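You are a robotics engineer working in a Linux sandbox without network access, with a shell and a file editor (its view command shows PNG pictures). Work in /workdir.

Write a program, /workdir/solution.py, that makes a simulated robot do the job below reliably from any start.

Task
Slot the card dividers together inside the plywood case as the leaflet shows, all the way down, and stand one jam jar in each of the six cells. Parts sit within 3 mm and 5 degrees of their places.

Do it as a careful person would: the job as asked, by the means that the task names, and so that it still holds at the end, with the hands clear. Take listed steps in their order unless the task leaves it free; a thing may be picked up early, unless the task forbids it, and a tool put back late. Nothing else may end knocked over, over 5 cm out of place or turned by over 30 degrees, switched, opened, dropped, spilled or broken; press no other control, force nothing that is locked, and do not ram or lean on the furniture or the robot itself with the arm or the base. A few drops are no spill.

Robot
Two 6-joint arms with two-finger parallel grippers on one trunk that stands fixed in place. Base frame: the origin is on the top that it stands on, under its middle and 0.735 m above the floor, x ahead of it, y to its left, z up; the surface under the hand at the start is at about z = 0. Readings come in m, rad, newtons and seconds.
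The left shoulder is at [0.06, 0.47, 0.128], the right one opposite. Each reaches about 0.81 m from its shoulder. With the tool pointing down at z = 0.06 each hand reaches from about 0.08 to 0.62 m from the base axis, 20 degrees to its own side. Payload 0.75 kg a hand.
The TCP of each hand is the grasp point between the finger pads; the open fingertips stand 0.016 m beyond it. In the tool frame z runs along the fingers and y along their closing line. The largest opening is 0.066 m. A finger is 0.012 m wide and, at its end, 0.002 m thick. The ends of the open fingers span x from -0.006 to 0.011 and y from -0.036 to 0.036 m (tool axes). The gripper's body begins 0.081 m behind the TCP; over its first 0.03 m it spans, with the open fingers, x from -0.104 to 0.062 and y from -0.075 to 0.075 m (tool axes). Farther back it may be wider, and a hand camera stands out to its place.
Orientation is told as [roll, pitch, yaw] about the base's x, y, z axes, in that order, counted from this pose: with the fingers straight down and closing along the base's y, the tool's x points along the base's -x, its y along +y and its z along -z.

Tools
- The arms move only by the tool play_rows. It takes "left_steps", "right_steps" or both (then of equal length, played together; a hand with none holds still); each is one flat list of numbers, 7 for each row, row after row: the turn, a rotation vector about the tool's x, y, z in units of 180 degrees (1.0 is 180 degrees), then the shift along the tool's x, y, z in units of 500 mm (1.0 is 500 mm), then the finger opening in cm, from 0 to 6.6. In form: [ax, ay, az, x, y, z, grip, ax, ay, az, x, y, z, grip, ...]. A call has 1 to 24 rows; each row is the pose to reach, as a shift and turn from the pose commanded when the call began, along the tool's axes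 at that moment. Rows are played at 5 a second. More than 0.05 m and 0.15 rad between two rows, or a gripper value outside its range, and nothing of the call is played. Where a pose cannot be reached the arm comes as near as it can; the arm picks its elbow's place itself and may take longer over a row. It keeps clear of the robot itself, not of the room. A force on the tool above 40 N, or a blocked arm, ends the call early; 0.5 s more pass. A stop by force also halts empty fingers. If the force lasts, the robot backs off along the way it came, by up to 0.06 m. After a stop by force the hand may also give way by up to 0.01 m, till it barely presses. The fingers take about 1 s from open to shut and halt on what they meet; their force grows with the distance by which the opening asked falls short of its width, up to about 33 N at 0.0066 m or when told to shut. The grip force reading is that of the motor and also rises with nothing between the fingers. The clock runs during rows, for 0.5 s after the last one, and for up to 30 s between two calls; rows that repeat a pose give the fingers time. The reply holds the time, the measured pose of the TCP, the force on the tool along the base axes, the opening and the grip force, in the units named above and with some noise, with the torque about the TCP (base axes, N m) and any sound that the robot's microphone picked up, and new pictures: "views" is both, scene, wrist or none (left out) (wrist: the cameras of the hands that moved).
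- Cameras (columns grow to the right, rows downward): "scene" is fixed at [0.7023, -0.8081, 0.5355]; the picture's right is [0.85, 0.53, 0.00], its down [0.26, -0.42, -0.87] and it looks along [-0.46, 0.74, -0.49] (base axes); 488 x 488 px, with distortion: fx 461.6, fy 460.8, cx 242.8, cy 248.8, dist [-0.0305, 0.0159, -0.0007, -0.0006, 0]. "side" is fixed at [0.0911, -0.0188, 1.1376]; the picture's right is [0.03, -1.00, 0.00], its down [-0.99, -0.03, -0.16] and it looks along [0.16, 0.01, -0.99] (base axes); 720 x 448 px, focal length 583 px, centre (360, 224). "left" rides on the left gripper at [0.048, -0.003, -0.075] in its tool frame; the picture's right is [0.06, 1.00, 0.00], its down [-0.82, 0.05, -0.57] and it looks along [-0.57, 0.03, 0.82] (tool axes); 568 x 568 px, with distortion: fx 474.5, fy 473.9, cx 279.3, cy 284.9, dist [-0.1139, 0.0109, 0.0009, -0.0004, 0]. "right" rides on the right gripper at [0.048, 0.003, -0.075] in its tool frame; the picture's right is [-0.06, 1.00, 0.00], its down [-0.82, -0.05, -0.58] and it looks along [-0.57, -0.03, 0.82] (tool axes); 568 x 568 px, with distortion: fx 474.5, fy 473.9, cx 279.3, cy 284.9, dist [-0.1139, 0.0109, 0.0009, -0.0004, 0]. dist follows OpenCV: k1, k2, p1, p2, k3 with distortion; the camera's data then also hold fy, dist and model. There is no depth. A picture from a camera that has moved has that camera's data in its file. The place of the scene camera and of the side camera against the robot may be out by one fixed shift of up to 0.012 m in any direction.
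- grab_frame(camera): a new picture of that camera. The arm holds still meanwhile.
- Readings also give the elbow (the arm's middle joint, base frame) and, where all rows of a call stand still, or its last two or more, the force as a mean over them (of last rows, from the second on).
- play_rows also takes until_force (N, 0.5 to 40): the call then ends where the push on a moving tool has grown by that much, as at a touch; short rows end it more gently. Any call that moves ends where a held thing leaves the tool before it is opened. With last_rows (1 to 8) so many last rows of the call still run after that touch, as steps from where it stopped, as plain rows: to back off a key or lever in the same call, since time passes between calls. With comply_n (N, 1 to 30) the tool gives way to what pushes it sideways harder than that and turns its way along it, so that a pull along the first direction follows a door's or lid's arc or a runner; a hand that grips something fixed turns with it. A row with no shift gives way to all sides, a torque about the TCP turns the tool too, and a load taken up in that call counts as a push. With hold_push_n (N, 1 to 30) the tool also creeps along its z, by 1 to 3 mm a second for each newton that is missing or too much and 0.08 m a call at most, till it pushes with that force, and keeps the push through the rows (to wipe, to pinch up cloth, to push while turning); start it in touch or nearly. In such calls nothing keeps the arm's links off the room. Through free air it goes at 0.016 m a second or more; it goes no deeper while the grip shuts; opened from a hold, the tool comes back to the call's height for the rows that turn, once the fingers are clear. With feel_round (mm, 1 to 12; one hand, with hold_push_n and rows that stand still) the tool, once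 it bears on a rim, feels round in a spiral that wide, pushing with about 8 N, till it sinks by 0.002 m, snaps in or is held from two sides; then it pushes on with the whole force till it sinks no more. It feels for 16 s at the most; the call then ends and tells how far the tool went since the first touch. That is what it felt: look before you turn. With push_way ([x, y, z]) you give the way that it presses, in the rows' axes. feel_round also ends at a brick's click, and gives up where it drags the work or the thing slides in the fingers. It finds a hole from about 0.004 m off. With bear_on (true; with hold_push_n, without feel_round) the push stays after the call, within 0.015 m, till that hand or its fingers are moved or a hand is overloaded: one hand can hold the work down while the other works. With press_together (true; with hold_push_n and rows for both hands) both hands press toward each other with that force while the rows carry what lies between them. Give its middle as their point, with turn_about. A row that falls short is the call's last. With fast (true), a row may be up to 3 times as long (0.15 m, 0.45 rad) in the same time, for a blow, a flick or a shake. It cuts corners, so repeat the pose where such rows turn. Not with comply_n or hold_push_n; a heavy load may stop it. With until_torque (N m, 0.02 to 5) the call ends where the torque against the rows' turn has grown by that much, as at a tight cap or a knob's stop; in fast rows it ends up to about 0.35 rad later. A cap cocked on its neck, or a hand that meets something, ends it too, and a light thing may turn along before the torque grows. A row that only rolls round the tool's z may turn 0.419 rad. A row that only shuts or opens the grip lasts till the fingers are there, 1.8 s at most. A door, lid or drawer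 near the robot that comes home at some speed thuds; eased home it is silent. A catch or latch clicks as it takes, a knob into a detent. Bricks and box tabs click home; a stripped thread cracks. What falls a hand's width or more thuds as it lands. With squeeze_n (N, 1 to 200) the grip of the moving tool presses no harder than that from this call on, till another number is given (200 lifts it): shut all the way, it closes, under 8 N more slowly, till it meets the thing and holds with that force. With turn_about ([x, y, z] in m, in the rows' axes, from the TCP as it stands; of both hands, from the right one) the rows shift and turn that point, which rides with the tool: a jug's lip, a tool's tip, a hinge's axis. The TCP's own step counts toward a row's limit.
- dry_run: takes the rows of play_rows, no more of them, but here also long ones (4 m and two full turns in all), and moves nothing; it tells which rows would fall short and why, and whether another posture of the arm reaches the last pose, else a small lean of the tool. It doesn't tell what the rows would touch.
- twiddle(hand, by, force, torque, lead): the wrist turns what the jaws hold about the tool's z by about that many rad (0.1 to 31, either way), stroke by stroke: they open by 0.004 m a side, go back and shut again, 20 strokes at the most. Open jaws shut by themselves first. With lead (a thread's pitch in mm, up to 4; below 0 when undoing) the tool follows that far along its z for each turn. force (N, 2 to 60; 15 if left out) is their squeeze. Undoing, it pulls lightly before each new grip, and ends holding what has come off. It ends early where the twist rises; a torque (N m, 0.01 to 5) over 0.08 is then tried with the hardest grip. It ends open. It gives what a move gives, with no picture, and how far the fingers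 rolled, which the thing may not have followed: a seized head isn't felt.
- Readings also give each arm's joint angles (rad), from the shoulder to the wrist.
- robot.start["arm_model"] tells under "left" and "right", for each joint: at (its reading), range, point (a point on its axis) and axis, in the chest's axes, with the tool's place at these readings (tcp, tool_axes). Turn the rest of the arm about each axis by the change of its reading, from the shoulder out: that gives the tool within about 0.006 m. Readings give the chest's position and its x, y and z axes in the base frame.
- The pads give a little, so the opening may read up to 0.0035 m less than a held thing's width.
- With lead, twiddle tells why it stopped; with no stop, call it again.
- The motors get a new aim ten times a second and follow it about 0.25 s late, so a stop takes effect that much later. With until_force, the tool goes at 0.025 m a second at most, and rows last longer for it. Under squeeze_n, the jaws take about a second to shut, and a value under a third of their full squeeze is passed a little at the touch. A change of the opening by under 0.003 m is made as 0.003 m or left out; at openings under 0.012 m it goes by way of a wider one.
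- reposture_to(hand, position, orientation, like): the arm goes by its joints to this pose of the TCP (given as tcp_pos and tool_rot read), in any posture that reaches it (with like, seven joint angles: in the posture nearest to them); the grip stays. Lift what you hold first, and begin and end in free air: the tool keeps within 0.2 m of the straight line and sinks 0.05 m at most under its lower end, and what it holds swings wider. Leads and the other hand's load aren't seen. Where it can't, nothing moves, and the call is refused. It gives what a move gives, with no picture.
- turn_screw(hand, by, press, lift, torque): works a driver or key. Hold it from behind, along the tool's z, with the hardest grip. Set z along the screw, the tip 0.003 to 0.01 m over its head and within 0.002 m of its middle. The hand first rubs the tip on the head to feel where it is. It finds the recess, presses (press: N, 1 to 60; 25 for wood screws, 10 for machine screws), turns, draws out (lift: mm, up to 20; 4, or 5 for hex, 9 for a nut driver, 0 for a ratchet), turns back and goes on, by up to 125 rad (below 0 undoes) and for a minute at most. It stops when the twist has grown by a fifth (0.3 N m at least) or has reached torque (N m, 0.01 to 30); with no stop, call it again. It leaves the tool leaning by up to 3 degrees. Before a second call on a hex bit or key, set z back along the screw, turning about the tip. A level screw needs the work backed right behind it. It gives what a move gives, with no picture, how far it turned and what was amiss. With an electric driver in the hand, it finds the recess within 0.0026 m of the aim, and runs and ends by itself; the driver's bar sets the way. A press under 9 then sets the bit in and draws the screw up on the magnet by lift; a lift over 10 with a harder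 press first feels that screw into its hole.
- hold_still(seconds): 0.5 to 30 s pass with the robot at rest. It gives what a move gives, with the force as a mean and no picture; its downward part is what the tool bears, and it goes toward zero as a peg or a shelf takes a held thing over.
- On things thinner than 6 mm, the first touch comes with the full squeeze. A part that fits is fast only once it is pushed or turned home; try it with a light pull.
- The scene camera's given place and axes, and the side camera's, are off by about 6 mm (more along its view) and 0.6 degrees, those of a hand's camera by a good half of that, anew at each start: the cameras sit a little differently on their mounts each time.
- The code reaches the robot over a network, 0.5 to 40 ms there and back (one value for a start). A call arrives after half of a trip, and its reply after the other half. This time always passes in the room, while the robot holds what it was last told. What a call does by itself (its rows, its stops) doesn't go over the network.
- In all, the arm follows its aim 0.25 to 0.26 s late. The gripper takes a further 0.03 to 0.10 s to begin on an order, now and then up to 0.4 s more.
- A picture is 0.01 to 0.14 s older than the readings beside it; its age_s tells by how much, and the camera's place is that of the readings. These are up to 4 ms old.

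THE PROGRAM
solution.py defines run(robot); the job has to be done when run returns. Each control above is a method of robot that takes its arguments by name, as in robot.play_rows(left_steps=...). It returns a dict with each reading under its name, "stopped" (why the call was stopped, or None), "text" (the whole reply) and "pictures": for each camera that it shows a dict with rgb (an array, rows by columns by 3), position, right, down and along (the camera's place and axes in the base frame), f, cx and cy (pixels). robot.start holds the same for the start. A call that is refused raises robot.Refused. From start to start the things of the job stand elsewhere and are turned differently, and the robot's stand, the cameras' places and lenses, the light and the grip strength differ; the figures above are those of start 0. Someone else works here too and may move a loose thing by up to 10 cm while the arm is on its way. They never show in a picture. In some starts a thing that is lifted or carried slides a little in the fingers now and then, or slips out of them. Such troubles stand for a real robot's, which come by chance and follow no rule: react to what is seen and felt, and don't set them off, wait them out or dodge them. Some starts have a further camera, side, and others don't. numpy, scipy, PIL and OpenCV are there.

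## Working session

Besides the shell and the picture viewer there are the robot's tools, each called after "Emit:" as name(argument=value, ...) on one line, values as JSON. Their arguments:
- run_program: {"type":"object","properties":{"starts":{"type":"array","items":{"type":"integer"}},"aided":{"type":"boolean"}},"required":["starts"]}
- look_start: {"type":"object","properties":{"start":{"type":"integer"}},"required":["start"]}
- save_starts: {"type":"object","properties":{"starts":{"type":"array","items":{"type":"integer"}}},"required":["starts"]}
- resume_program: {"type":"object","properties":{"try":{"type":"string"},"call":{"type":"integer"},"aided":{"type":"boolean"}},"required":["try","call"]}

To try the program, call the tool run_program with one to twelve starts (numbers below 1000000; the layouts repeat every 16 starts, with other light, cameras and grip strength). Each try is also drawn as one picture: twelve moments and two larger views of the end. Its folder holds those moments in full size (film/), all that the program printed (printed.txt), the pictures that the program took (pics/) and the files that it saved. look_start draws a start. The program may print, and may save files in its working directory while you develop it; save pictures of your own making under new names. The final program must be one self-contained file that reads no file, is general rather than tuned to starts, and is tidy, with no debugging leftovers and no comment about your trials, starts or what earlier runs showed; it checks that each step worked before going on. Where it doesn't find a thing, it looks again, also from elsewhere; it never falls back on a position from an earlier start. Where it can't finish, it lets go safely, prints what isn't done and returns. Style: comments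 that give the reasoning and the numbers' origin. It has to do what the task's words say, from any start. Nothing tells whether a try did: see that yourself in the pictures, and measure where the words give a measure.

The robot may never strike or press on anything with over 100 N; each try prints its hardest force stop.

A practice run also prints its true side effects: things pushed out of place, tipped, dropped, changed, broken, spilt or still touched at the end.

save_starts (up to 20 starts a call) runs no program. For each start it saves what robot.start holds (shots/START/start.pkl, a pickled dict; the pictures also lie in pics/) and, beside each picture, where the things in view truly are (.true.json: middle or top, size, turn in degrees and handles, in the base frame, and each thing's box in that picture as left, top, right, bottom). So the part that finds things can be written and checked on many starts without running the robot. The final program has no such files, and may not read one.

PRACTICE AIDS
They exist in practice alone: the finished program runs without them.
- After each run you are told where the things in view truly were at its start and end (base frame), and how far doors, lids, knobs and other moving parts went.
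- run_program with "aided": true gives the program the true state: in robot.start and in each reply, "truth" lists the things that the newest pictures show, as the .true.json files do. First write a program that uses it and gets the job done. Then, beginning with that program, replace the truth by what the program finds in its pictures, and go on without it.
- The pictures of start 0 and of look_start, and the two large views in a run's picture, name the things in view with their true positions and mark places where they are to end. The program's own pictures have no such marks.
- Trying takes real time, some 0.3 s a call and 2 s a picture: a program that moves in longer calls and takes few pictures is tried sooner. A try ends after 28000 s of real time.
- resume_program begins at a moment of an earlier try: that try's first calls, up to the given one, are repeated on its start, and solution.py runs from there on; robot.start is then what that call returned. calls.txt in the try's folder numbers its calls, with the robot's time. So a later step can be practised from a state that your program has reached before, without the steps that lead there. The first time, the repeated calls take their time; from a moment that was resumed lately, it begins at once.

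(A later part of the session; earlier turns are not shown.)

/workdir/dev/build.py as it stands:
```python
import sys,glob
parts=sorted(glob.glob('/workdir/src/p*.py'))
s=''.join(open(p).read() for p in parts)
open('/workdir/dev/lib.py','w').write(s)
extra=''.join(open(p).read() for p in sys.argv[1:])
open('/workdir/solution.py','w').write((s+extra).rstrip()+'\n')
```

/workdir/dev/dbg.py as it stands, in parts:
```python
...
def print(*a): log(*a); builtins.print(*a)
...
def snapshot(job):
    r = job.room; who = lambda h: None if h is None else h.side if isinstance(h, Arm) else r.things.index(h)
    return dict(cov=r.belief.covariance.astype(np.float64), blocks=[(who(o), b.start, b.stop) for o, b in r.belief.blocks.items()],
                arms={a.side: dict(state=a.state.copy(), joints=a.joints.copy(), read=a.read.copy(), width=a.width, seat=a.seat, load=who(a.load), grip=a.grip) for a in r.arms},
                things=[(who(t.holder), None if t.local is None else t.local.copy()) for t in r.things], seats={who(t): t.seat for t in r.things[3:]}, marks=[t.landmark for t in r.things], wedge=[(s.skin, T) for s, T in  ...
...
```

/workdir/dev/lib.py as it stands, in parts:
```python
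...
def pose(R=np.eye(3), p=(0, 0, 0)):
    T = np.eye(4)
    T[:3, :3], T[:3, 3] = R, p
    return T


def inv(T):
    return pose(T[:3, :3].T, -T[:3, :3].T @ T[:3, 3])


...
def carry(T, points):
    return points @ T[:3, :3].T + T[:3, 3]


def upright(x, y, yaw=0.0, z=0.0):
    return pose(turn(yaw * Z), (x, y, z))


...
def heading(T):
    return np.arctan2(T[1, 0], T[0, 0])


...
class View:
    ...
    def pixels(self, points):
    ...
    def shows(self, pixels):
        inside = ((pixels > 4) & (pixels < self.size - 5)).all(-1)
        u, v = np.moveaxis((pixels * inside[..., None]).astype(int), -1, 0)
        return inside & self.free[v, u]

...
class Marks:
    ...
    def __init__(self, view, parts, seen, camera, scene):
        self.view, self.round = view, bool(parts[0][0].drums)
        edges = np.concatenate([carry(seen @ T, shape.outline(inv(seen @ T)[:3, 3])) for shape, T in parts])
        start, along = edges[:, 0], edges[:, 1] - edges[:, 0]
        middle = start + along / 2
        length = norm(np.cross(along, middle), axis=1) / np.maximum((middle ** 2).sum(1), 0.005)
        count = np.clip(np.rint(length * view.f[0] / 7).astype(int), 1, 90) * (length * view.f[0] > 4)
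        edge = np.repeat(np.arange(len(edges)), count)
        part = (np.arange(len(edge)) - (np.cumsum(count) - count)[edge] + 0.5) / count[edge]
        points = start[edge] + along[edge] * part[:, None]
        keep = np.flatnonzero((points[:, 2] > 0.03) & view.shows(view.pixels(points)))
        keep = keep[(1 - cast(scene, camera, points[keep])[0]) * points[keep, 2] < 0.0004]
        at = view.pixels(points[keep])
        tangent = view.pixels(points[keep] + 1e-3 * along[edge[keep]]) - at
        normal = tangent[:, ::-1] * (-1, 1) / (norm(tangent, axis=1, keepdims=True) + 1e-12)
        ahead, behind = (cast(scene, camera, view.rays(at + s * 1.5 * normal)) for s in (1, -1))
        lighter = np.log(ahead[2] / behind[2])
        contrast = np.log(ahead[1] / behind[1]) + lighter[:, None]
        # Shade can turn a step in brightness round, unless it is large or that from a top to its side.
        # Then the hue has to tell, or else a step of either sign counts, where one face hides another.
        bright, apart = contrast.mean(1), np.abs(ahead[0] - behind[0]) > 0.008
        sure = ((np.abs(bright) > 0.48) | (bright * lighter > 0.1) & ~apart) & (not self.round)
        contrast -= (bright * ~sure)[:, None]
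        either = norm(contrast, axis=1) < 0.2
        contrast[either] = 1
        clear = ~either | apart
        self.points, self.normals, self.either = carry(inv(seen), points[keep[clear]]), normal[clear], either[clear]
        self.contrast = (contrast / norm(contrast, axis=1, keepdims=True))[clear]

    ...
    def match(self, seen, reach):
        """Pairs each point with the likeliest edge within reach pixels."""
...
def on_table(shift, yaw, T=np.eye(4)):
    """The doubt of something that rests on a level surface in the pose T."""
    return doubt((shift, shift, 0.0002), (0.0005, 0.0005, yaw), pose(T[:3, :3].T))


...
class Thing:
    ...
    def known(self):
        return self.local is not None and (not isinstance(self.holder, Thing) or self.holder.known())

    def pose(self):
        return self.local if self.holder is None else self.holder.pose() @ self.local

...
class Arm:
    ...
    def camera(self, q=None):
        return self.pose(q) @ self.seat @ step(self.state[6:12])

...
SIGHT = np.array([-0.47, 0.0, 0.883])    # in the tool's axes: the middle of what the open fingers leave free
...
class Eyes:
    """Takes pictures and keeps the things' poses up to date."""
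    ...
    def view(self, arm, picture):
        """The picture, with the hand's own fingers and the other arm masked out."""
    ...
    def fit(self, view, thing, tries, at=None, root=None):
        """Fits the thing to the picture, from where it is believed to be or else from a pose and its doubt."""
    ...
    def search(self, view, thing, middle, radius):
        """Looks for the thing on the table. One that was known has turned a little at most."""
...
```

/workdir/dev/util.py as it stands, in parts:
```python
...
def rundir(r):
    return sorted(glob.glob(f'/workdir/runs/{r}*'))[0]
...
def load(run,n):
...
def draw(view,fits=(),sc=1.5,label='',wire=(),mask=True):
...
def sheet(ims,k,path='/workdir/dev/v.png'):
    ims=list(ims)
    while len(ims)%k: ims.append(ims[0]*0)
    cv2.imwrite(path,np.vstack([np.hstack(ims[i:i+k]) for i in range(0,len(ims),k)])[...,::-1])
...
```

View /workdir/dev/v.png

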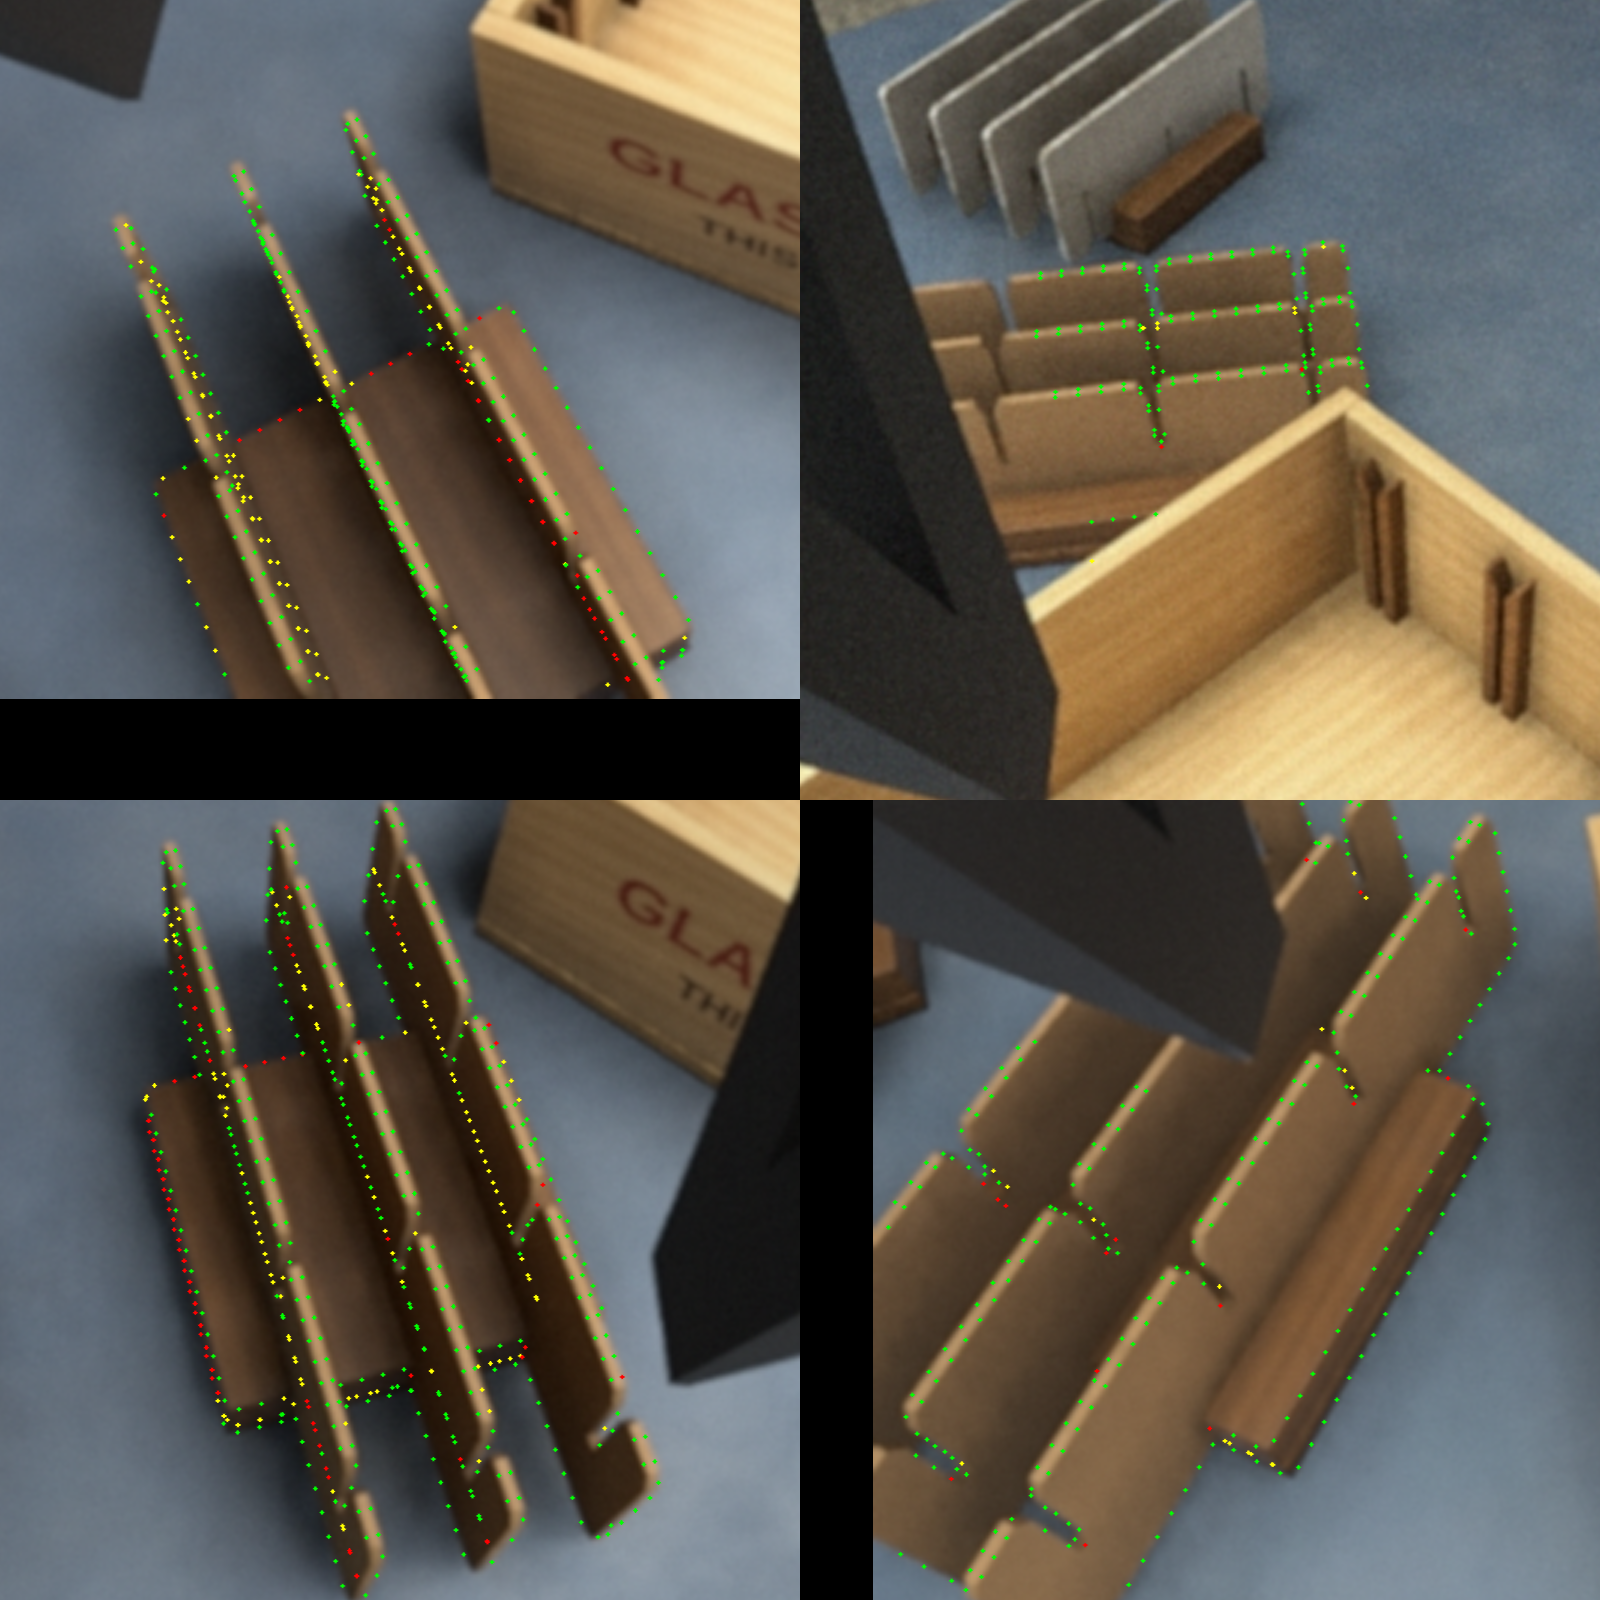

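```bash
cd /workdir; df -h . | tail -1; for d in runs/*; do n=$(ls $d/v*.pkl 2>/dev/null | wc -l); [ $n -gt 0 ] && echo -n "$(basename $d):$n "; done; echo; sed -n 40,120p src/p1_shapes.py; python3 - <<'EOF'
import pickle
v=pickle.load(open('/workdir/runs/016_start105/v022.pkl','rb')); print(v['truth'][:3], [t['name'] for t in v['truth']])
EOF
```

```text
/dev/vda        252G   11G   71G  13% /
006_start3:27 006_start8:28 007_start3:145 007_start8:159 008_start32:121 008_start33:129 008_start34:113 008_start36:115 008_start37:30 008_start38:112 008_start39:157 008_start41:107 008_start42:78 008_start44:72 008_start45:118 008_start47:119 010_start37:217 010_start38:239 010_start42:232 010_start44:216 010_start49:246 010_start50:217 010_start51:245 010_start52:246 011_start0:64 011_start3:58 011_start8:57 011_start9:63 012_start0:79 012_start27:51 012_start3:59 012_start39:47 012_start8:94 012_start9:62 013_start54:217 013_start55:216 013_start56:213 013_start57:220 013_start58:264 013_start59:248 013_start61:238 013_start62:215 013_start63:243 013_start64:253 014_start55:214 014_start61:234 014_start66:243 014_start69:232 016_start105:35 
        """A convex piece through some outlines with the same number of corners."""
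        sections = np.array(sections, float)
        self.hull(sections.reshape(-1, 3), colour, 0.02)
        if edged:
            for ends in (sections, np.roll(sections, 1, 1)), (sections[:-1], sections[1:]):
                self.edges += list(np.stack(ends, 2).reshape(-1, 2, 3))

    def box(self, xs, ys, zs, colour, edged=True):
        self.loft([oblong(xs, ys, z) for z in zs], colour, edged)

    def drum(self, radius, low, high, colour=BLACK, edged=False):
        """An upright cylinder. Its rims are drawn as 32 tangents, each 2 tan(pi / 32) radii long."""
        self.drums.append((radius, low, high, colour, edged))
        self.skin.append((low + high) / 2 * Z)
        for angle in np.arange(32) * np.pi / 16:
            out, along = turn(angle * Z).T[:2] * radius
            for rim in (out + low * Z, out + high * Z):
                self.skin.append(rim)
                self.edges += [(rim - 0.098 * along, rim + 0.098 * along)] * edged
        return self

    def finish(self):
        """Packs the pieces into arrays, so that many rays or points are handled at once."""
        self.skin = np.unique(np.round(self.skin, 5), axis=0)
        self.low, self.high = self.skin.min(0) - 1e-5, self.skin.max(0) + 1e-5
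        self.middle = (self.low + self.high) / 2
        self.edges = np.reshape(self.edges, (-1, 2, 3))
        if self.pieces:
            most = max(len(p) for p, _ in self.pieces)
            self.planes = np.array([np.resize(p, (most, 4)) for p, _ in self.pieces])
            self.colours = np.array([c for _, c in self.pieces], float)
        return self

    def spans(self, points, margin=0.0):
        """Which points lie within a margin of the box round it."""
        return ((points > self.low - margin) & (points < self.high + margin)).all(-1)

    def gap(self, points, most):
        """How near the points come, if nearer than most. Off a corner it tells somewhat less."""
        points = points[self.spans(points, most)]
        if self.pieces and len(points):
            most = min(most, (self.planes[..., :3] @ points.T + self.planes[..., 3:]).max(1).min())
        for radius, low, high, _, _ in self.drums:
            x, y, z = points.T
            most = np.max([np.hypot(x, y) - radius, z - high, low - z], 0).min(initial=most)
        return most

    def outline(self, eye):
        """Its edges, with the drums' flanks as they are seen from the eye."""
        flanks = []
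        for radius, low, high, _, edged in self.drums:
            if edged and np.hypot(*eye[:2]) > 1.2 * radius:
                for sign in (-1, 1):
                    a = np.arctan2(eye[1], eye[0]) + sign * np.arccos(radius / np.hypot(*eye[:2]))
                    flanks.append([(radius * np.cos(a), radius * np.sin(a), z) for z in (low, high)])
        return np.concatenate([self.edges, np.reshape(flanks, (-1, 2, 3))])

    def hit(self, eye, rays):
        """For each ray: where it meets the thing (inf if not), and the normal and colour there."""
        reach, normal, colour = np.full(len(rays), np.inf), np.zeros(rays.shape), np.zeros(rays.shape)
        rays = np.where(np.abs(rays) < 1e-12, 1e-12, rays)
        a, b = (self.low - eye) / rays, (self.high - eye) / rays
        near = np.flatnonzero(np.maximum(np.minimum(a, b).max(1), 0) < np.maximum(a, b).min(1))
        rays, every = rays[near], np.arange(len(near))

        def keep(t, n, c):
            first = t < reach[near]
            reach[near[first]], normal[near[first]] = t[first], n[first]
            colour[near[first]] = np.broadcast_to(c, n.shape)[first]

        if self.pieces and len(near):
            normals = self.planes[..., :3]
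            slope = (rays @ normals.reshape(-1, 3).T).reshape(len(rays), *normals.shape[:2])
            t = -(self.planes[..., 3] + normals @ eye + 1e-5) / np.where(slope == 0, 1e-12, slope)
            entries = np.where(slope < 0, t, -np.inf)
            entry = entries.max(2)
            entry[(entry > np.where(slope >= 0, t, np.inf).min(2)) | (entry < 0)] = np.inf
            piece = entry.argmin(1)
            keep(entry[every, piece], normals[piece, entries[every, piece].argmax(1)], self.colours[piece])
        for radius, low, high, paint, _ in self.drums:
            square, mid = (rays[:, :2] ** 2).sum(1), -rays[:, :2] @ eye[:2]
[{'name': 'plywood jar case', 'centre': [0.258, -0.036, 0.05], 'size': [0.248, 0.186, 0.099], 'yaw': 10.0, 'tilt': 0, 'foot_top_z': [0.0, 0.099]}, {'name': 'long divider', 'centre': [0.319, 0.222, 0.041], 'size': [0.228, 0.003, 0.066], 'yaw': -26.0, 'tilt': 0, 'foot_top_z': [0.008, 0.074]}, {'name': 'long divider', 'centre': [0.304, 0.19, 0.041], 'size': [0.228, 0.003, 0.066], 'yaw': -26.0, 'tilt': 0, 'foot_top_z': [0.008, 0.074]}] ['plywood jar case', 'long divider', 'long divider', 'long divider', 'cross divider', 'cross divider', 'cross divider', 'cross divider', 'plum jam jar', 'plum jam jar', 'plum jam jar', 'plum jam jar', 'plum jam jar', 'plum jam jar', 'leaflet', 'narrow divider stand']
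```

```bash
cd /workdir; cat src/p3_world.py; sed -n 200,380p src/p8_job.py
```

```text
# ---------------------------------------------------------------- the estimate of where all is

def doubt(shift, turns, pivot=np.eye(4)):
    """The root of a pose's covariance, from standard deviations along and about a pivot's axes."""
    return adjoint(pivot) * np.r_[np.broadcast_to(shift, 3), np.broadcast_to(turns, 3)]


def on_table(shift, yaw, T=np.eye(4)):
    """The doubt of something that rests on a level surface in the pose T."""
    return doubt((shift, shift, 0.0002), (0.0005, 0.0005, yaw), pose(T[:3, :3].T))


class Belief:
    """Kalman filter over the errors of all poses and calibrations. Each owner has a block of it,
    tells by effects() what that does to its pose, and takes up corrections by nudge()."""

    def __init__(self):
        self.covariance, self.blocks = np.zeros((0, 0)), {}

    def reset(self, owner, root):
        if owner not in self.blocks:
            self.blocks[owner] = slice(len(self.covariance), len(self.covariance) + len(root))
            self.covariance = np.pad(self.covariance, (0, len(root)))
        self.fade(self.blocks[owner], 0, root)

    def fade(self, block, kept, root):
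        self.covariance[block] *= kept
        self.covariance[:, block] *= kept
        self.covariance[block, block] += root @ root.T

    def loosen(self, owner, root):
        self.fade(self.blocks[owner], 1, root)

    def effects(self, owner, columns):
        """6 x n matrix: how the state's errors shift and turn something, in the base frame."""
        matrix = np.zeros((6, len(self.covariance)))
        matrix[:, self.blocks[owner]] = columns
        return matrix

    def relative(self, arm, thing, q=None):
        """The thing's pose in the axes of the arm's camera, and how the state's errors move it there."""
        back = inv(arm.camera(q))
        return back @ thing.pose(), adjoint(back) @ (thing.effects() - arm.effects(q, camera=True))

    def spread(self, effects):
        return effects @ self.covariance @ effects.T + 1e-12 * np.eye(len(effects))

    def gain(self, effects, information):
        shared = self.covariance @ effects.T
        return shared @ np.linalg.inv(np.eye(len(effects)) + information @ effects @ shared)

    def surprise(self, arm, thing, fit):
        """Squared Mahalanobis distance of a fitted pose from the expected one."""
        seen, effects = self.relative(arm, thing)
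        away, information = unstep(fit.seen @ inv(seen)), fit.marks.normal_equations(fit.seen)[0]
        return away @ information @ np.linalg.solve(np.eye(6) + self.spread(effects) @ information, away)

    def fuse(self, arm, thing, marks):
        """Corrects all estimates by a thing's matched edges in one picture."""
        total = np.zeros(len(self.covariance))
        for _ in range(3):    # iterated, since the first corrections are far from linear
            seen, effects = self.relative(arm, thing)
            information, pull = marks.normal_equations(seen)
            gain = self.gain(effects, information)
            change = gain @ (pull + information @ effects @ total) - total
            for owner, block in self.blocks.items():
                owner.nudge(change[block])
            total += change
        self.covariance -= gain @ information @ effects @ self.covariance
        self.covariance = (self.covariance + self.covariance.T) / 2


class Thing:
    """A thing of the job. It rides on its holder: the table (None), another thing, or an arm."""

    def __init__(self, belief, name, shape, marks_needed):
        self.belief, self.name, self.shape, self.marks_needed = belief, name, shape, marks_needed
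        self.round = bool(shape.drums)
        self.ends = np.array([0 * Z, JAR_H * Z] if self.round else [shape.low[0] * X, shape.high[0] * X])
        self.put(None, None, np.zeros((6, 6)))

    def put(self, holder, local, root):
        self.holder, self.local = holder, local
        self.landmark = False    # whether its edges help to tell where its holder is
        self.belief.reset(self, root)

    def known(self):
        return self.local is not None and (not isinstance(self.holder, Thing) or self.holder.known())

    def pose(self):
        return self.local if self.holder is None else self.holder.pose() @ self.local

    def effects(self):
        own = self.belief.effects(self, adjoint(self.pose()))
        return own if self.holder is None else own + self.holder.effects()

    def nudge(self, change):
        if self.local is not None:
            self.local = self.local @ step(change)

    def offsets(self, spot):
        """How far its ends lie from where they would at a spot, in the spot's axes, either way round."""
        local = inv(spot) @ self.pose()
        return carry(local, self.ends * (np.sign(local[0, 0]), 1, 1)) - self.ends

    def sway(self, base):
        """6 x n matrix: how the state's errors shift its two ends against another thing."""
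        effects = adjoint(inv(self.pose())) @ (self.effects() - base.effects())
        return np.concatenate([(adjoint(pose(p=-end)) @ effects)[:3] for end in self.ends])


            giver.line(spot @ inv(card.local))
        self.room.go(taker, raised(card.pose(), APPROACH) @ grip)
        self.eyes.track(self.eyes.shoot(taker)[0], card)
        taker.line(raised(card.pose(), 0.04) @ grip)
        taker.grip = card.openings[0]
        self.close_on(taker, card, grip)
        giver.load = None
        giver.set_grip(card.openings[1])
        giver.line(raised(giver.pose(), APPROACH))
        self.room.park(giver)

    def set_down(self, arm, spot):
        """Leaves the held part on the table."""
        part = arm.load

        def at(height):
            return raised(spot, height) @ inv(part.local)

        self.room.go(arm, at(CARRY), self.room.shaft(arm, part, spot, inv(part.local)))
        # It may have slid down in the fingers by a centimetre or so, and touch that much sooner.
        if arm.sink(at, 0.016, 0.015) > 0.022 or arm.sink(at, -0.003, 0.004) > 0.015:
            raise Trouble(f"the {part.name} met something above the table")
        self.let_go(arm, None, spot, on_table(0.004, 0.05, spot))

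    # -- putting in

    def let_go(self, arm, holder, local, root):
        """Opens just wide enough, so as not to push the neighbours, and rises straight up."""
        part = arm.load
        if arm.borne:    # takes the pressure off first
            arm.line(arm.pose(), free=False)
        arm.load = None
        part.put(holder, local, root)
        arm.set_grip(part.openings[1])
        arm.line(raised(arm.pose(), 0.025), 0.008)
        arm.line(raised(arm.pose(), CARRY + TIP + 0.02 - arm.pose()[2, 3]), 0.015)

    def insert(self, arm, seat, turned, rise):
        """Lowers the held part till it is rise above its seat, and lets go."""
        part, case, rim = arm.load, self.case, RIM - PLY
        # A long divider has 1 mm to spare at each end. That nearer to the grip is to take any touch.
        aim = seat @ turned @ pose(p=(not part.round) * inv(part.local)[0, 3] / 100 * X)

        def at(height):
            return raised(case.pose() @ aim, height) @ inv(part.local)

        self.room.go(arm, at(CARRY - PLY))
        planned = at(0)
        self.see_load(arm, case, arm.parts(arm.joints_for(at(rise))))
        if np.abs(at(0) - planned)[:3, 3].max() > 0.012:
            raise Trouble(f"the case or the held {part.name} has moved")
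        arm.line(at(CARRY - PLY - 0.004))
        # Long strides where nothing is in the way, short ones past the rim and into the lead-ins.
        for edge in [part.entry] if part.round else [rim, part.entry]:
            if arm.height(at) > edge + 0.02:
                self.lower(arm, at, edge + 0.012, 0.008)
            if edge == rim or part.round:
                self.lower(arm, at, edge + 0.006, 0.004)
                self.glance(arm)
            self.lower(arm, at, max(edge - 0.012, rise), 0.004)
            if not part.round:
                self.glance(arm)
        if part.round:
            self.stand_jar(arm, at, seat)
        elif arm.height(at) > rise + 0.002:
            self.lower(arm, at, rise or -0.003, 0.007)
        part.seat, part.puts = seat, part.puts + 1
        self.let_go(arm, case, seat, part.seated)

    def lower(self, arm, at, bottom, stride):
        """Down to a height. A divider that stops where it is guided already may stop there."""
        part = arm.load
        enough = max(bottom + 0.004, 0.005, 0.4 * part.drop)
        for attempt in range(4):
            free = part.round or arm.height(at) > part.entry + 0.004
            if arm.sink(at, bottom, stride, free) < enough or not arm.borne and arm.height(at) < enough + 0.003:
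                return
            self.glance(arm)
            if arm.borne:
                self.wiggle(arm, at, 0.002 + 0.0007 * attempt)
        if arm.height(at) > max(enough, part.drop):
            raise Trouble(f"the {part.name} stuck {arm.height(at) * 1000:.0f} mm above its seat")

    def wiggle(self, arm, at, width):
        """Rubbing round in a small circle under a light push takes the friction off the lead-ins."""
        middle = at(arm.height(at) - 0.004)
        ring = [pose(p=width * turn(k * np.pi / 3 * Z) @ X) @ middle for k in range(13)]
        arm.follow([arm.joints_for(T) for T in ring + [middle]], False)

    def stand_jar(self, arm, at, seat):
        """Nothing in a cell centres a jar. Friction leaves the hand about 0.6 mm aside each way,
        and differently at each descent: so it goes down again from 24 mm till it comes out well."""
        self.lower(arm, at, 0.016, 0.008)
        self.glance(arm)
        for attempt in range(5):
            if attempt:
                arm.line(at(0.024))
            self.lower(arm, at, -0.001, 0.004)
            off = arm.load.offsets(self.case.pose() @ seat)[0]
            if norm(off[:2]) < 0.0011 + 0.0002 * attempt and (off[2] < 0.003 or arm.borne):
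                return

    # -- checking

    def inspect(self, arm, part):
        """Measures a part against its seat, and from further sides if it seems to be off."""
        eyes, case, seen = self.eyes, self.case, 0
        part.put(case, part.seat, part.seated)
        self.belief.loosen(case, on_table(0.002, 0.01))
        for attempt in range(7):
            eyes.take_stand(arm, [part, case], part.sway(case), anew=attempt > 0)
            view = eyes.shoot(arm)[0]
            if not self.spot(view, case):
                continue
            # Each end may have stayed up: a little at first, later as far as on the rim.
            spot, span = case.pose() @ part.seat, norm(np.diff(part.ends, axis=0))
            heights = np.arange(0, 0.1 if attempt else 0.025, 0.012)
            spots = [spot @ step((0, 0, (a + b) / 2, 0, np.arcsin((a - b) / span), 0))
                     for a, b in itertools.product(heights, heights) if a == b or not part.round]
            seen += bool(seen and eyes.track(view, part) or eyes.hunt(view, part, case, spots, part.seated))
            if seen == 3 or seen and part.misfit(case.pose() @ part.seat) < (0.85 if seen == 1 else 1):
                break
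        if not seen:
            self.lose(part)
            raise Trouble(f"the {part.name} isn't seen in its place")
        return part.misfit(case.pose() @ part.seat)

    def press(self, card):
        """Shut fingertips aim 5 mm below where the top edge belongs, which makes 10 to 20 N."""
        arm, low = self.planner.pressing(card, self.case.pose() @ card.seat)
        arm.grip = 0.0
        self.room.go(arm, raised(low, APPROACH), arm.parts(arm.joints_for(low)))
        arm.sink(lambda height: raised(low, height), -0.005, 0.005)
        arm.line(raised(arm.pose(), 0.025), 0.008, False)
        arm.line(raised(low, APPROACH), 0.015)

    def settle(self, part):
        """Whether a part sits as it should, if need be after a press on a divider that stayed up."""
        spot = self.case.pose() @ part.seat
        arm = min(self.room.arms, key=lambda arm: norm((arm.pose() - spot)[:2, 3]))
        for presses in range(3):
            part.done = self.inspect(arm, part) < (1.5 if presses else 1)
            if part.done:
                if not part.round:    # guides and slots hold it nearer to its seat than a picture tells
                    part.put(self.case, part.seat, np.zeros((6, 6)))
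                    part.landmark = part in self.crosses    # white edges show well; brown on wood misleads
                return True
            offsets = np.abs(part.offsets(self.case.pose() @ part.seat))
            if part.round or presses == 2 or offsets[:, 2].max() > part.entry - 0.006 or offsets[:, :2].max() > 0.005:
                return False
            self.press(part)

    # -- the whole

    def lose(self, part):
        part.last, part.seat, part.done = part.pose()[:2, 3], None, False
        part.put(None, None, np.zeros((6, 6)))

    def dropped(self, part, seat):
        """A part that slips out over its seat, or over where it came from, is first looked for in there."""
        for holder, local in (self.case, seat), part.source:
            if holder is not None and local is not None and norm((holder.pose() @ local - part.pose())[:2, 3]) < 0.03:
                part.put(holder, local, part.seated)
                part.seat = seat if local is seat else None
                return
        self.lose(part)

    def recover(self, seat):
        """Lifts the hands straight out of whatever they are in, and sees what they still hold."""
        for arm in self.room.arms:
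            if arm.load and not arm.holds(arm.load):
                part, arm.load = arm.load, None
                self.dropped(part, seat)
            low = min(carry(T, shape.skin)[:, 2].min() for shape, T in self.room.body(arm)[:-2])
            if low < CARRY - 0.004:
                arm.line(raised(arm.pose(), CARRY - low), 0.008, False)

    def advance(self, seat, parts):
        """Takes the next step toward having one of the parts in a seat; True once one sits there."""
        arm = next((arm for arm in self.room.arms if arm.load), None)
        if arm is None:
```

```bash
cd /workdir; cp -r src /tmp/src_bak_015; cp dev/lib.py /tmp/lib_old.py
python3 - <<'EOF'
p='/workdir/src/p2_vision.py'; s=open(p).read()
old='''        bright, apart = contrast.mean(1), np.abs(ahead[0] - behind[0]) > 0.008
'''
new='''        # One plane seen edge on is deep as well, but there the inverse depth runs on evenly.
        even = np.abs(2 / (1 / ahead[0] + 1 / behind[0]) - points[keep, 2]) < 0.002
        bright, apart = contrast.mean(1), (np.abs(ahead[0] - behind[0]) > 0.008) & ~even
'''
assert old in s; open(p,'w').write(s.replace(old,new))
EOF
python3 dev/build.py; cp solution.py /tmp/solution_new.py; cp /tmp/solution_015.py solution.py
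cd dev; cat > t42.py <<'EOF'
from util import *
import util, lib, re, importlib.util, os
sp=importlib.util.spec_from_file_location('old','/tmp/lib_old.py'); old=importlib.util.module_from_spec(sp); sp.loader.exec_module(old)
New=lib.Marks; out=[]
blur=float(os.environ.get('B',0))
for run in sys.argv[2:]:
    for line in open(rundir(run)+'/log.txt'):
        m=re.match(r'  v(\d+) (\w) track (\w+)#(\d+): (\w+)',line)
        if not m or m[3]=='jar' or m[3]=='case' and int(m[1])%5: continue
        job,v=load(run,int(m[1])); t=job.room.things[int(m[4])]
        if not t.known(): continue
        if blur: v.image=cv2.GaussianBlur(v.image,(0,0),blur)
        r=[]
        for M in (old.Marks,New):
            lib.Marks=M; f=job.eyes.fit(v,t,3); r.append((len(f.marks),f.quality,f.seen) if f else (0,0,None))
        kind=m[3]+('-held-own' if t.holder is v.arm else '-held-other' if isinstance(t.holder,Arm) else '')
        d=np.abs(carry(r[0][2],t.ends)-carry(r[1][2],t.ends)).max() if r[0][0] and r[1][0] else 0
        out.append((run,int(m[1]),kind,r[0][0],r[0][1],r[1][0],r[1][1],d))
pickle.dump(out,open(sys.argv[1],'wb'))
EOF
(python3 t42.py /tmp/a.pkl 013_start54 013_start55 013_start56 013_start57 013_start58 016_start105 & python3 t42.py /tmp/b.pkl 013_start59 013_start61 013_start62 013_start63 013_start64; wait)
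cat > t43.py <<'EOF'
import pickle,sys,numpy as np
np.set_printoptions(precision=2,suppress=True,linewidth=200)
o=sum((pickle.load(open(f,'rb')) for f in sys.argv[1:]),[])
for k in sorted({x[2] for x in o}):
    a=np.array([x[3:] for x in o if x[2]==k]); g=(a[:,0]>0)&(a[:,2]>0)
    print(k,len(a),'none',(a[:,0]==0).sum(),(a[:,2]==0).sum(),'marks',np.median(a[g,0]),np.median(a[g,2]),'\n  old',np.percentile(a[g,1],[0,2,10,50,90]),'new',np.percentile(a[g,3],[0,2,10,50,90]),'d mm',np.percentile(a[g,4]*1000,[50,90,100]))
EOF
python3 t43.py /tmp/a.pkl /tmp/b.pkl
```

```text
case 371 none 1 1 marks 343.0 336.5 
  old [0.46 0.57 0.66 0.78 0.87] new [0.46 0.57 0.66 0.79 0.88] d mm [0.   0.11 1.08]
cross 4 none 0 0 marks 125.0 124.0 
  old [0.67 0.67 0.69 0.73 0.83] new [0.72 0.72 0.73 0.78 0.85] d mm [0.03 0.2  0.27]
cross-held-other 218 none 0 0 marks 123.5 120.0 
  old [0.51 0.56 0.7  0.83 0.94] new [0.56 0.61 0.72 0.85 0.94] d mm [0.   0.14 1.22]
cross-held-own 209 none 7 7 marks 91.0 84.0 
  old [0.29 0.46 0.69 0.83 0.97] new [0.46 0.55 0.75 0.88 0.97] d mm [0.   1.06 3.42]
long 1 none 0 0 marks 229.0 167.0 
  old [0.58 0.58 0.58 0.58 0.58] new [0.84 0.84 0.84 0.84 0.84] d mm [0.21 0.21 0.21]
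long-held-other 151 none 0 0 marks 162.0 154.0 
  old [0.47 0.55 0.62 0.78 0.88] new [0.52 0.64 0.71 0.81 0.91] d mm [0.   0.22 0.69]
long-held-own 148 none 0 0 marks 99.0 66.5 
  old [0.45 0.5  0.6  0.87 0.97] new [0.36 0.51 0.67 0.85 0.96] d mm [0.08 1.14 4.19]
narrow 60 none 0 0 marks 576.0 526.0 
  old [0.78 0.78 0.8  0.89 0.95] new [0.78 0.8  0.84 0.92 0.96] d mm [0.01 0.14 0.37]
wide 80 none 0 0 marks 535.0 518.0 
  old [0.71 0.76 0.8  0.89 0.94] new [0.71 0.78 0.84 0.91 0.95] d mm [0.   0.08 0.21]
```

```bash
cd /workdir/dev; cat > t44.py <<'EOF'
from util import *
import util, lib, re, os
blur=float(os.environ.get('B',0)); out=[]
spots=[(0.33, 0.03), (0.33, -0.03), (0.3, 0.25), (0.33, 0.45), (0.38, -0.3), (0.16, -0.18), (0.13, 0.15),(0.5, -0.15), (0.48, 0.12), (0.4, -0.48), (0.42, 0.6), (0.02, -0.2), (0.02, 0.2)]
rec=[]
def hunt(self, view, thing, holder, spots, root):
    fits = [(self.fit(view, thing, 1 + 6 // len(spots), spot, root), spot) for spot in spots]
    rec[:]=[(f.quality,len(f.marks),view.arm.camera()@f.seen) for f,s in fits if f]
    return False
Eyes.hunt=hunt
for run in sys.argv[2:]:
    L=open(rundir(run)+'/log.txt').read().split('CLOSE')[0]
    ns=sorted({int(m[1]) for m in re.finditer(r'  v(\d+) (\w) hunt (narrow|wide|jar)',L)})
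    truth={}
    for n in range(1,max(ns,default=0)+1):
        for t in pickle.load(open(rundir(run)+'/v%03d.pkl'%n,'rb'))['truth'] or []:
            if 'stand' in t['name']: truth[t['name'].split()[0]]=t
    if len(truth)<2: continue
    for n in ns:
      for k,name in ((1,'narrow'),(2,'wide')):
        job,v=load(run,n); t=job.room.things[k]; other=job.room.things[3-k]
        for x in job.racks: x.local=None
        if blur: v.image=cv2.GaussianBlur(v.image,(0,0),blur)
        T=v.arm.camera(); d=v.arm.pose()[:3,:3]@SIGHT; aim=T[:3,3]+d*(0.07-T[2,3])/d[2]
        job.eyes.search(v,t,aim[:2],0.24)
        c=np.array(truth[name]['centre']); yaw=np.radians(truth[name]['yaw']+90)
        P=upright(c[0],c[1],yaw)
        shown=v.shows(v.pixels(carry(inv(T)@P,t.shape.skin))).mean()
        f=job.eyes.fit(v,t,3,P,on_table(.004,.03,np.eye(4)))
        ok=lambda S: norm(S[:2,3]-c[:2])<.012 and abs(np.sin(heading(S)-yaw))<.08
        out.append((run,n,name,shown,f.quality if f else 0,max([q for q,m,S in rec if ok(S)],default=0),max([(q,m,round(norm(S[:2,3]-c[:2]),3)) for q,m,S in rec if not ok(S)],default=(0,0,0)),norm(aim[:2]-c[:2])))
pickle.dump(out,open(sys.argv[1],'wb'))
EOF
cat > t45.py <<'EOF'
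import pickle,sys,numpy as np
np.set_printoptions(precision=2,suppress=True,linewidth=200)
o=sum((pickle.load(open(f,'rb')) for f in sys.argv[1:]),[])
for k in ('narrow','wide'):
    a=[x for x in o if x[2]==k]
    print(k,len(a)); print(' true, found  ',np.sort([x[5] for x in a if x[5]]))
    print(' missed though shown',[(x[0][4:],x[1],round(x[3],2),round(x[4],2),round(x[7],2)) for x in a if not x[5] and x[3]>.7 and x[7]<.24])
    print(' false',[(x[0][4:],x[1],round(x[6][0],2),x[6][1:],round(x[5],2)) for x in sorted(a,key=lambda x:-x[6][0])[:8]])
    print(' good views per run',[sum(x[5]>=.68 for x in a if x[0]==r) for r in sorted({x[0] for x in a})])
EOF
R=$(cd ../runs; ls -d 010* 011* 012* 013* 014* 016*); A=$(echo "$R" | sed -n '1~2p'); Bb=$(echo "$R" | sed -n '2~2p')
time (python3 t44.py /tmp/a.pkl $A & python3 t44.py /tmp/b.pkl $Bb; wait); python3 t45.py /tmp/a.pkl /tmp/b.pkl | sed 's/np.float64//g'
```

```text
narrow 290
 true, found   [0.51 0.66 0.67 0.7  0.7  0.71 0.71 0.71 0.72 0.74 0.74 0.75 0.75 0.76 0.76 0.77 0.77 0.77 0.78 0.78 0.78 0.78 0.78 0.79 0.79 0.79 0.79 0.8  0.8  0.8  0.8  0.8  0.81 0.81 0.81 0.82 0.82 0.83 0.83
 0.83 0.84 0.84 0.84 0.84 0.84 0.85 0.85 0.85 0.85 0.86 0.86 0.87 0.87 0.87 0.87 0.87 0.87 0.88 0.88 0.88 0.89 0.89 0.89 0.89 0.9  0.9  0.9  0.9  0.91 0.92 0.92 0.92 0.92 0.92 0.92 0.92 0.92 0.92
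 0.92 0.93 0.93 0.93 0.93 0.93 0.94 0.94 0.94 0.95 0.95 0.95 0.95]
 missed though shown [('start8', 24, (1.0), (0.76), (0.09)), ('start8', 25, (0.95), (0.86), (0.14)), ('start3', 25, (0.83), (0.76), (0.14)), ('start8', 37, (1.0), (0.76), (0.09)), ('start8', 38, (0.93), (0.84), (0.13)), ('start56', 27, (0.95), (0.82), (0.14)), ('start3', 25, (0.82), (0.77), (0.14)), ('start9', 28, (0.73), (0.73), (0.18)), ('start39', 25, (0.81), (0.9), (0.12)), ('start55', 25, (0.71), (0.87), (0.12))]
 false [('start8', 25, (0.87), (286, (0.013)), 0), ('start8', 38, (0.84), (289, (0.013)), 0), ('start56', 27, (0.83), (280, (0.014)), 0), ('start8', 24, (0.78), (560, (0.013)), 0), ('start8', 37, (0.77), (556, (0.013)), 0), ('start9', 22, (0.72), (424, (0.018)), (0.81)), ('start9', 22, (0.71), (379, (0.015)), (0.81)), ('start56', 26, (0.71), (544, (0.013)), (0.51))]
 good views per run [np.int64(3), np.int64(2), np.int64(3), np.int64(2), np.int64(6), np.int64(3), np.int64(4), np.int64(3), np.int64(2), np.int64(1), 0, np.int64(3), np.int64(6), np.int64(1), np.int64(1), np.int64(1), 0, np.int64(4), np.int64(2), np.int64(2), np.int64(0), np.int64(3), np.int64(3), np.int64(1), np.int64(5), np.int64(3), np.int64(3), np.int64(2), np.int64(3), np.int64(6), np.int64(4), np.int64(2), np.int64(4)]
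wide 290
 true, found   [0.61 0.69 0.7  0.7  0.7  0.71 0.73 0.75 0.76 0.76 0.76 0.77 0.77 0.77 0.78 0.78 0.78 0.78 0.79 0.79 0.8  0.8  0.81 0.82 0.82 0.82 0.82 0.82 0.83 0.84 0.84 0.84 0.84 0.85 0.86 0.86 0.86 0.88 0.88
 0.89 0.89 0.89 0.89 0.9  0.9  0.9  0.9  0.91 0.91 0.92 0.92 0.92 0.92 0.92 0.93]
 missed though shown [('start8', 25, (1.0), (0.88), (0.07)), ('start8', 38, (1.0), (0.91), (0.07)), ('start56', 27, (1.0), (0.91), (0.07)), ('start105', 24, (0.76), (0.81), (0.17)), ('start52', 28, (0.72), (0.77), (0.13)), ('start9', 24, (0.74), (0.93), (0.17)), ('start59', 24, (0.74), (0.92), (0.18))]
 false [('start56', 27, (0.89), (445, (0.016)), 0), ('start8', 38, (0.89), (434, (0.015)), 0), ('start8', 25, (0.89), (448, (0.016)), 0), ('start54', 24, (0.83), (434, (0.035)), (0.92)), ('start0', 37, (0.78), (266, (0.034)), (0.92)), ('start52', 27, (0.78), (156, (0.217)), 0), ('start61', 23, (0.78), (127, (0.207)), 0), ('start37', 25, (0.77), (281, (0.039)), (0.85))]
 good views per run [np.int64(1), np.int64(2), np.int64(2), np.int64(1), np.int64(4), np.int64(3), np.int64(1), np.int64(2), np.int64(2), np.int64(1), 0, np.int64(1), np.int64(4), np.int64(2), np.int64(1), np.int64(1), 0, np.int64(2), np.int64(2), np.int64(1), 0, np.int64(2), np.int64(2), np.int64(1), np.int64(2), np.int64(2), np.int64(2), np.int64(2), np.int64(1), np.int64(2), np.int64(2), np.int64(1), np.int64(2)]
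real	8m5.128s
user	15m16.252s
sys	0m3.616s
```

```bash
cd /workdir/dev; cat > t46.py <<'EOF'
from util import *
rec=[]
def hunt(self, view, thing, holder, spots, root):
    fits = [(self.fit(view, thing, 1 + 6 // len(spots), spot, root), spot) for spot in spots]
    rec[:]=[f for f,s in fits if f]
    return False
Eyes.hunt=hunt
o=sum((pickle.load(open(f,'rb')) for f in ('/tmp/a.pkl','/tmp/b.pkl')),[])
bad=sorted([x for x in o if x[6][2]>.025 and x[6][0]>x[5]],key=lambda x:-x[6][0])[:14]
for x in bad: print(x[0],x[1],x[2],round(x[3],2),round(x[4],2),round(x[5],2),x[6])
ims=[]
for x in bad[:6]:
    job,v=load(x[0],x[1]); t=job.racks[x[2]=='wide']
    for r in job.racks: r.local=None
    T=v.arm.camera(); d=v.arm.pose()[:3,:3]@SIGHT; aim=T[:3,3]+d*(0.07-T[2,3])/d[2]
    job.eyes.search(v,t,aim[:2],0.24); f=max(rec,key=lambda f:f.quality)
    ims.append(draw(v,[f],1.1,'%s %s %s %.2f'%(x[0],x[1],x[2],f.quality)))
sheet(ims,3)
EOF
python3 t46.py | sed 's/np.float64//g'
```

```text
010_start52 27 wide 0.0 0 0 ((0.779874213836478), 156, (0.217))
014_start61 23 wide 0.1 0.79 0 ((0.7769230769230769), 127, (0.207))
013_start61 23 wide 0.08 0.72 0 ((0.7559055118110236), 124, (0.207))
013_start61 36 wide 1.0 0.49 0 ((0.7521367521367521), 114, (0.199))
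014_start61 36 wide 1.0 0.48 0 ((0.75), 121, (0.209))
010_start51 29 wide 0.0 0 0 ((0.699438202247191), 353, (0.198))
010_start49 23 wide 1.0 0.73 0 ((0.6934306569343066), 134, (0.197))
013_start62 23 wide 0.77 0.71 0 ((0.6820512820512821), 192, (0.159))
010_start49 36 wide 1.0 0.78 0 ((0.6742424242424242), 129, (0.191))
010_start37 22 wide 0.17 0.9 0 ((0.6732186732186732), 404, (0.15))
012_start0 28 wide 0.56 0.89 0 ((0.6666666666666666), 330, (0.038))
010_start50 23 wide 0.7 0.79 0 ((0.6666666666666666), 168, (0.217))
013_start62 25 narrow 0.2 0 0 ((0.6621983914209115), 370, (0.163))
012_start9 22 wide 0.02 0 0 ((0.6609071274298056), 460, (0.206))
```

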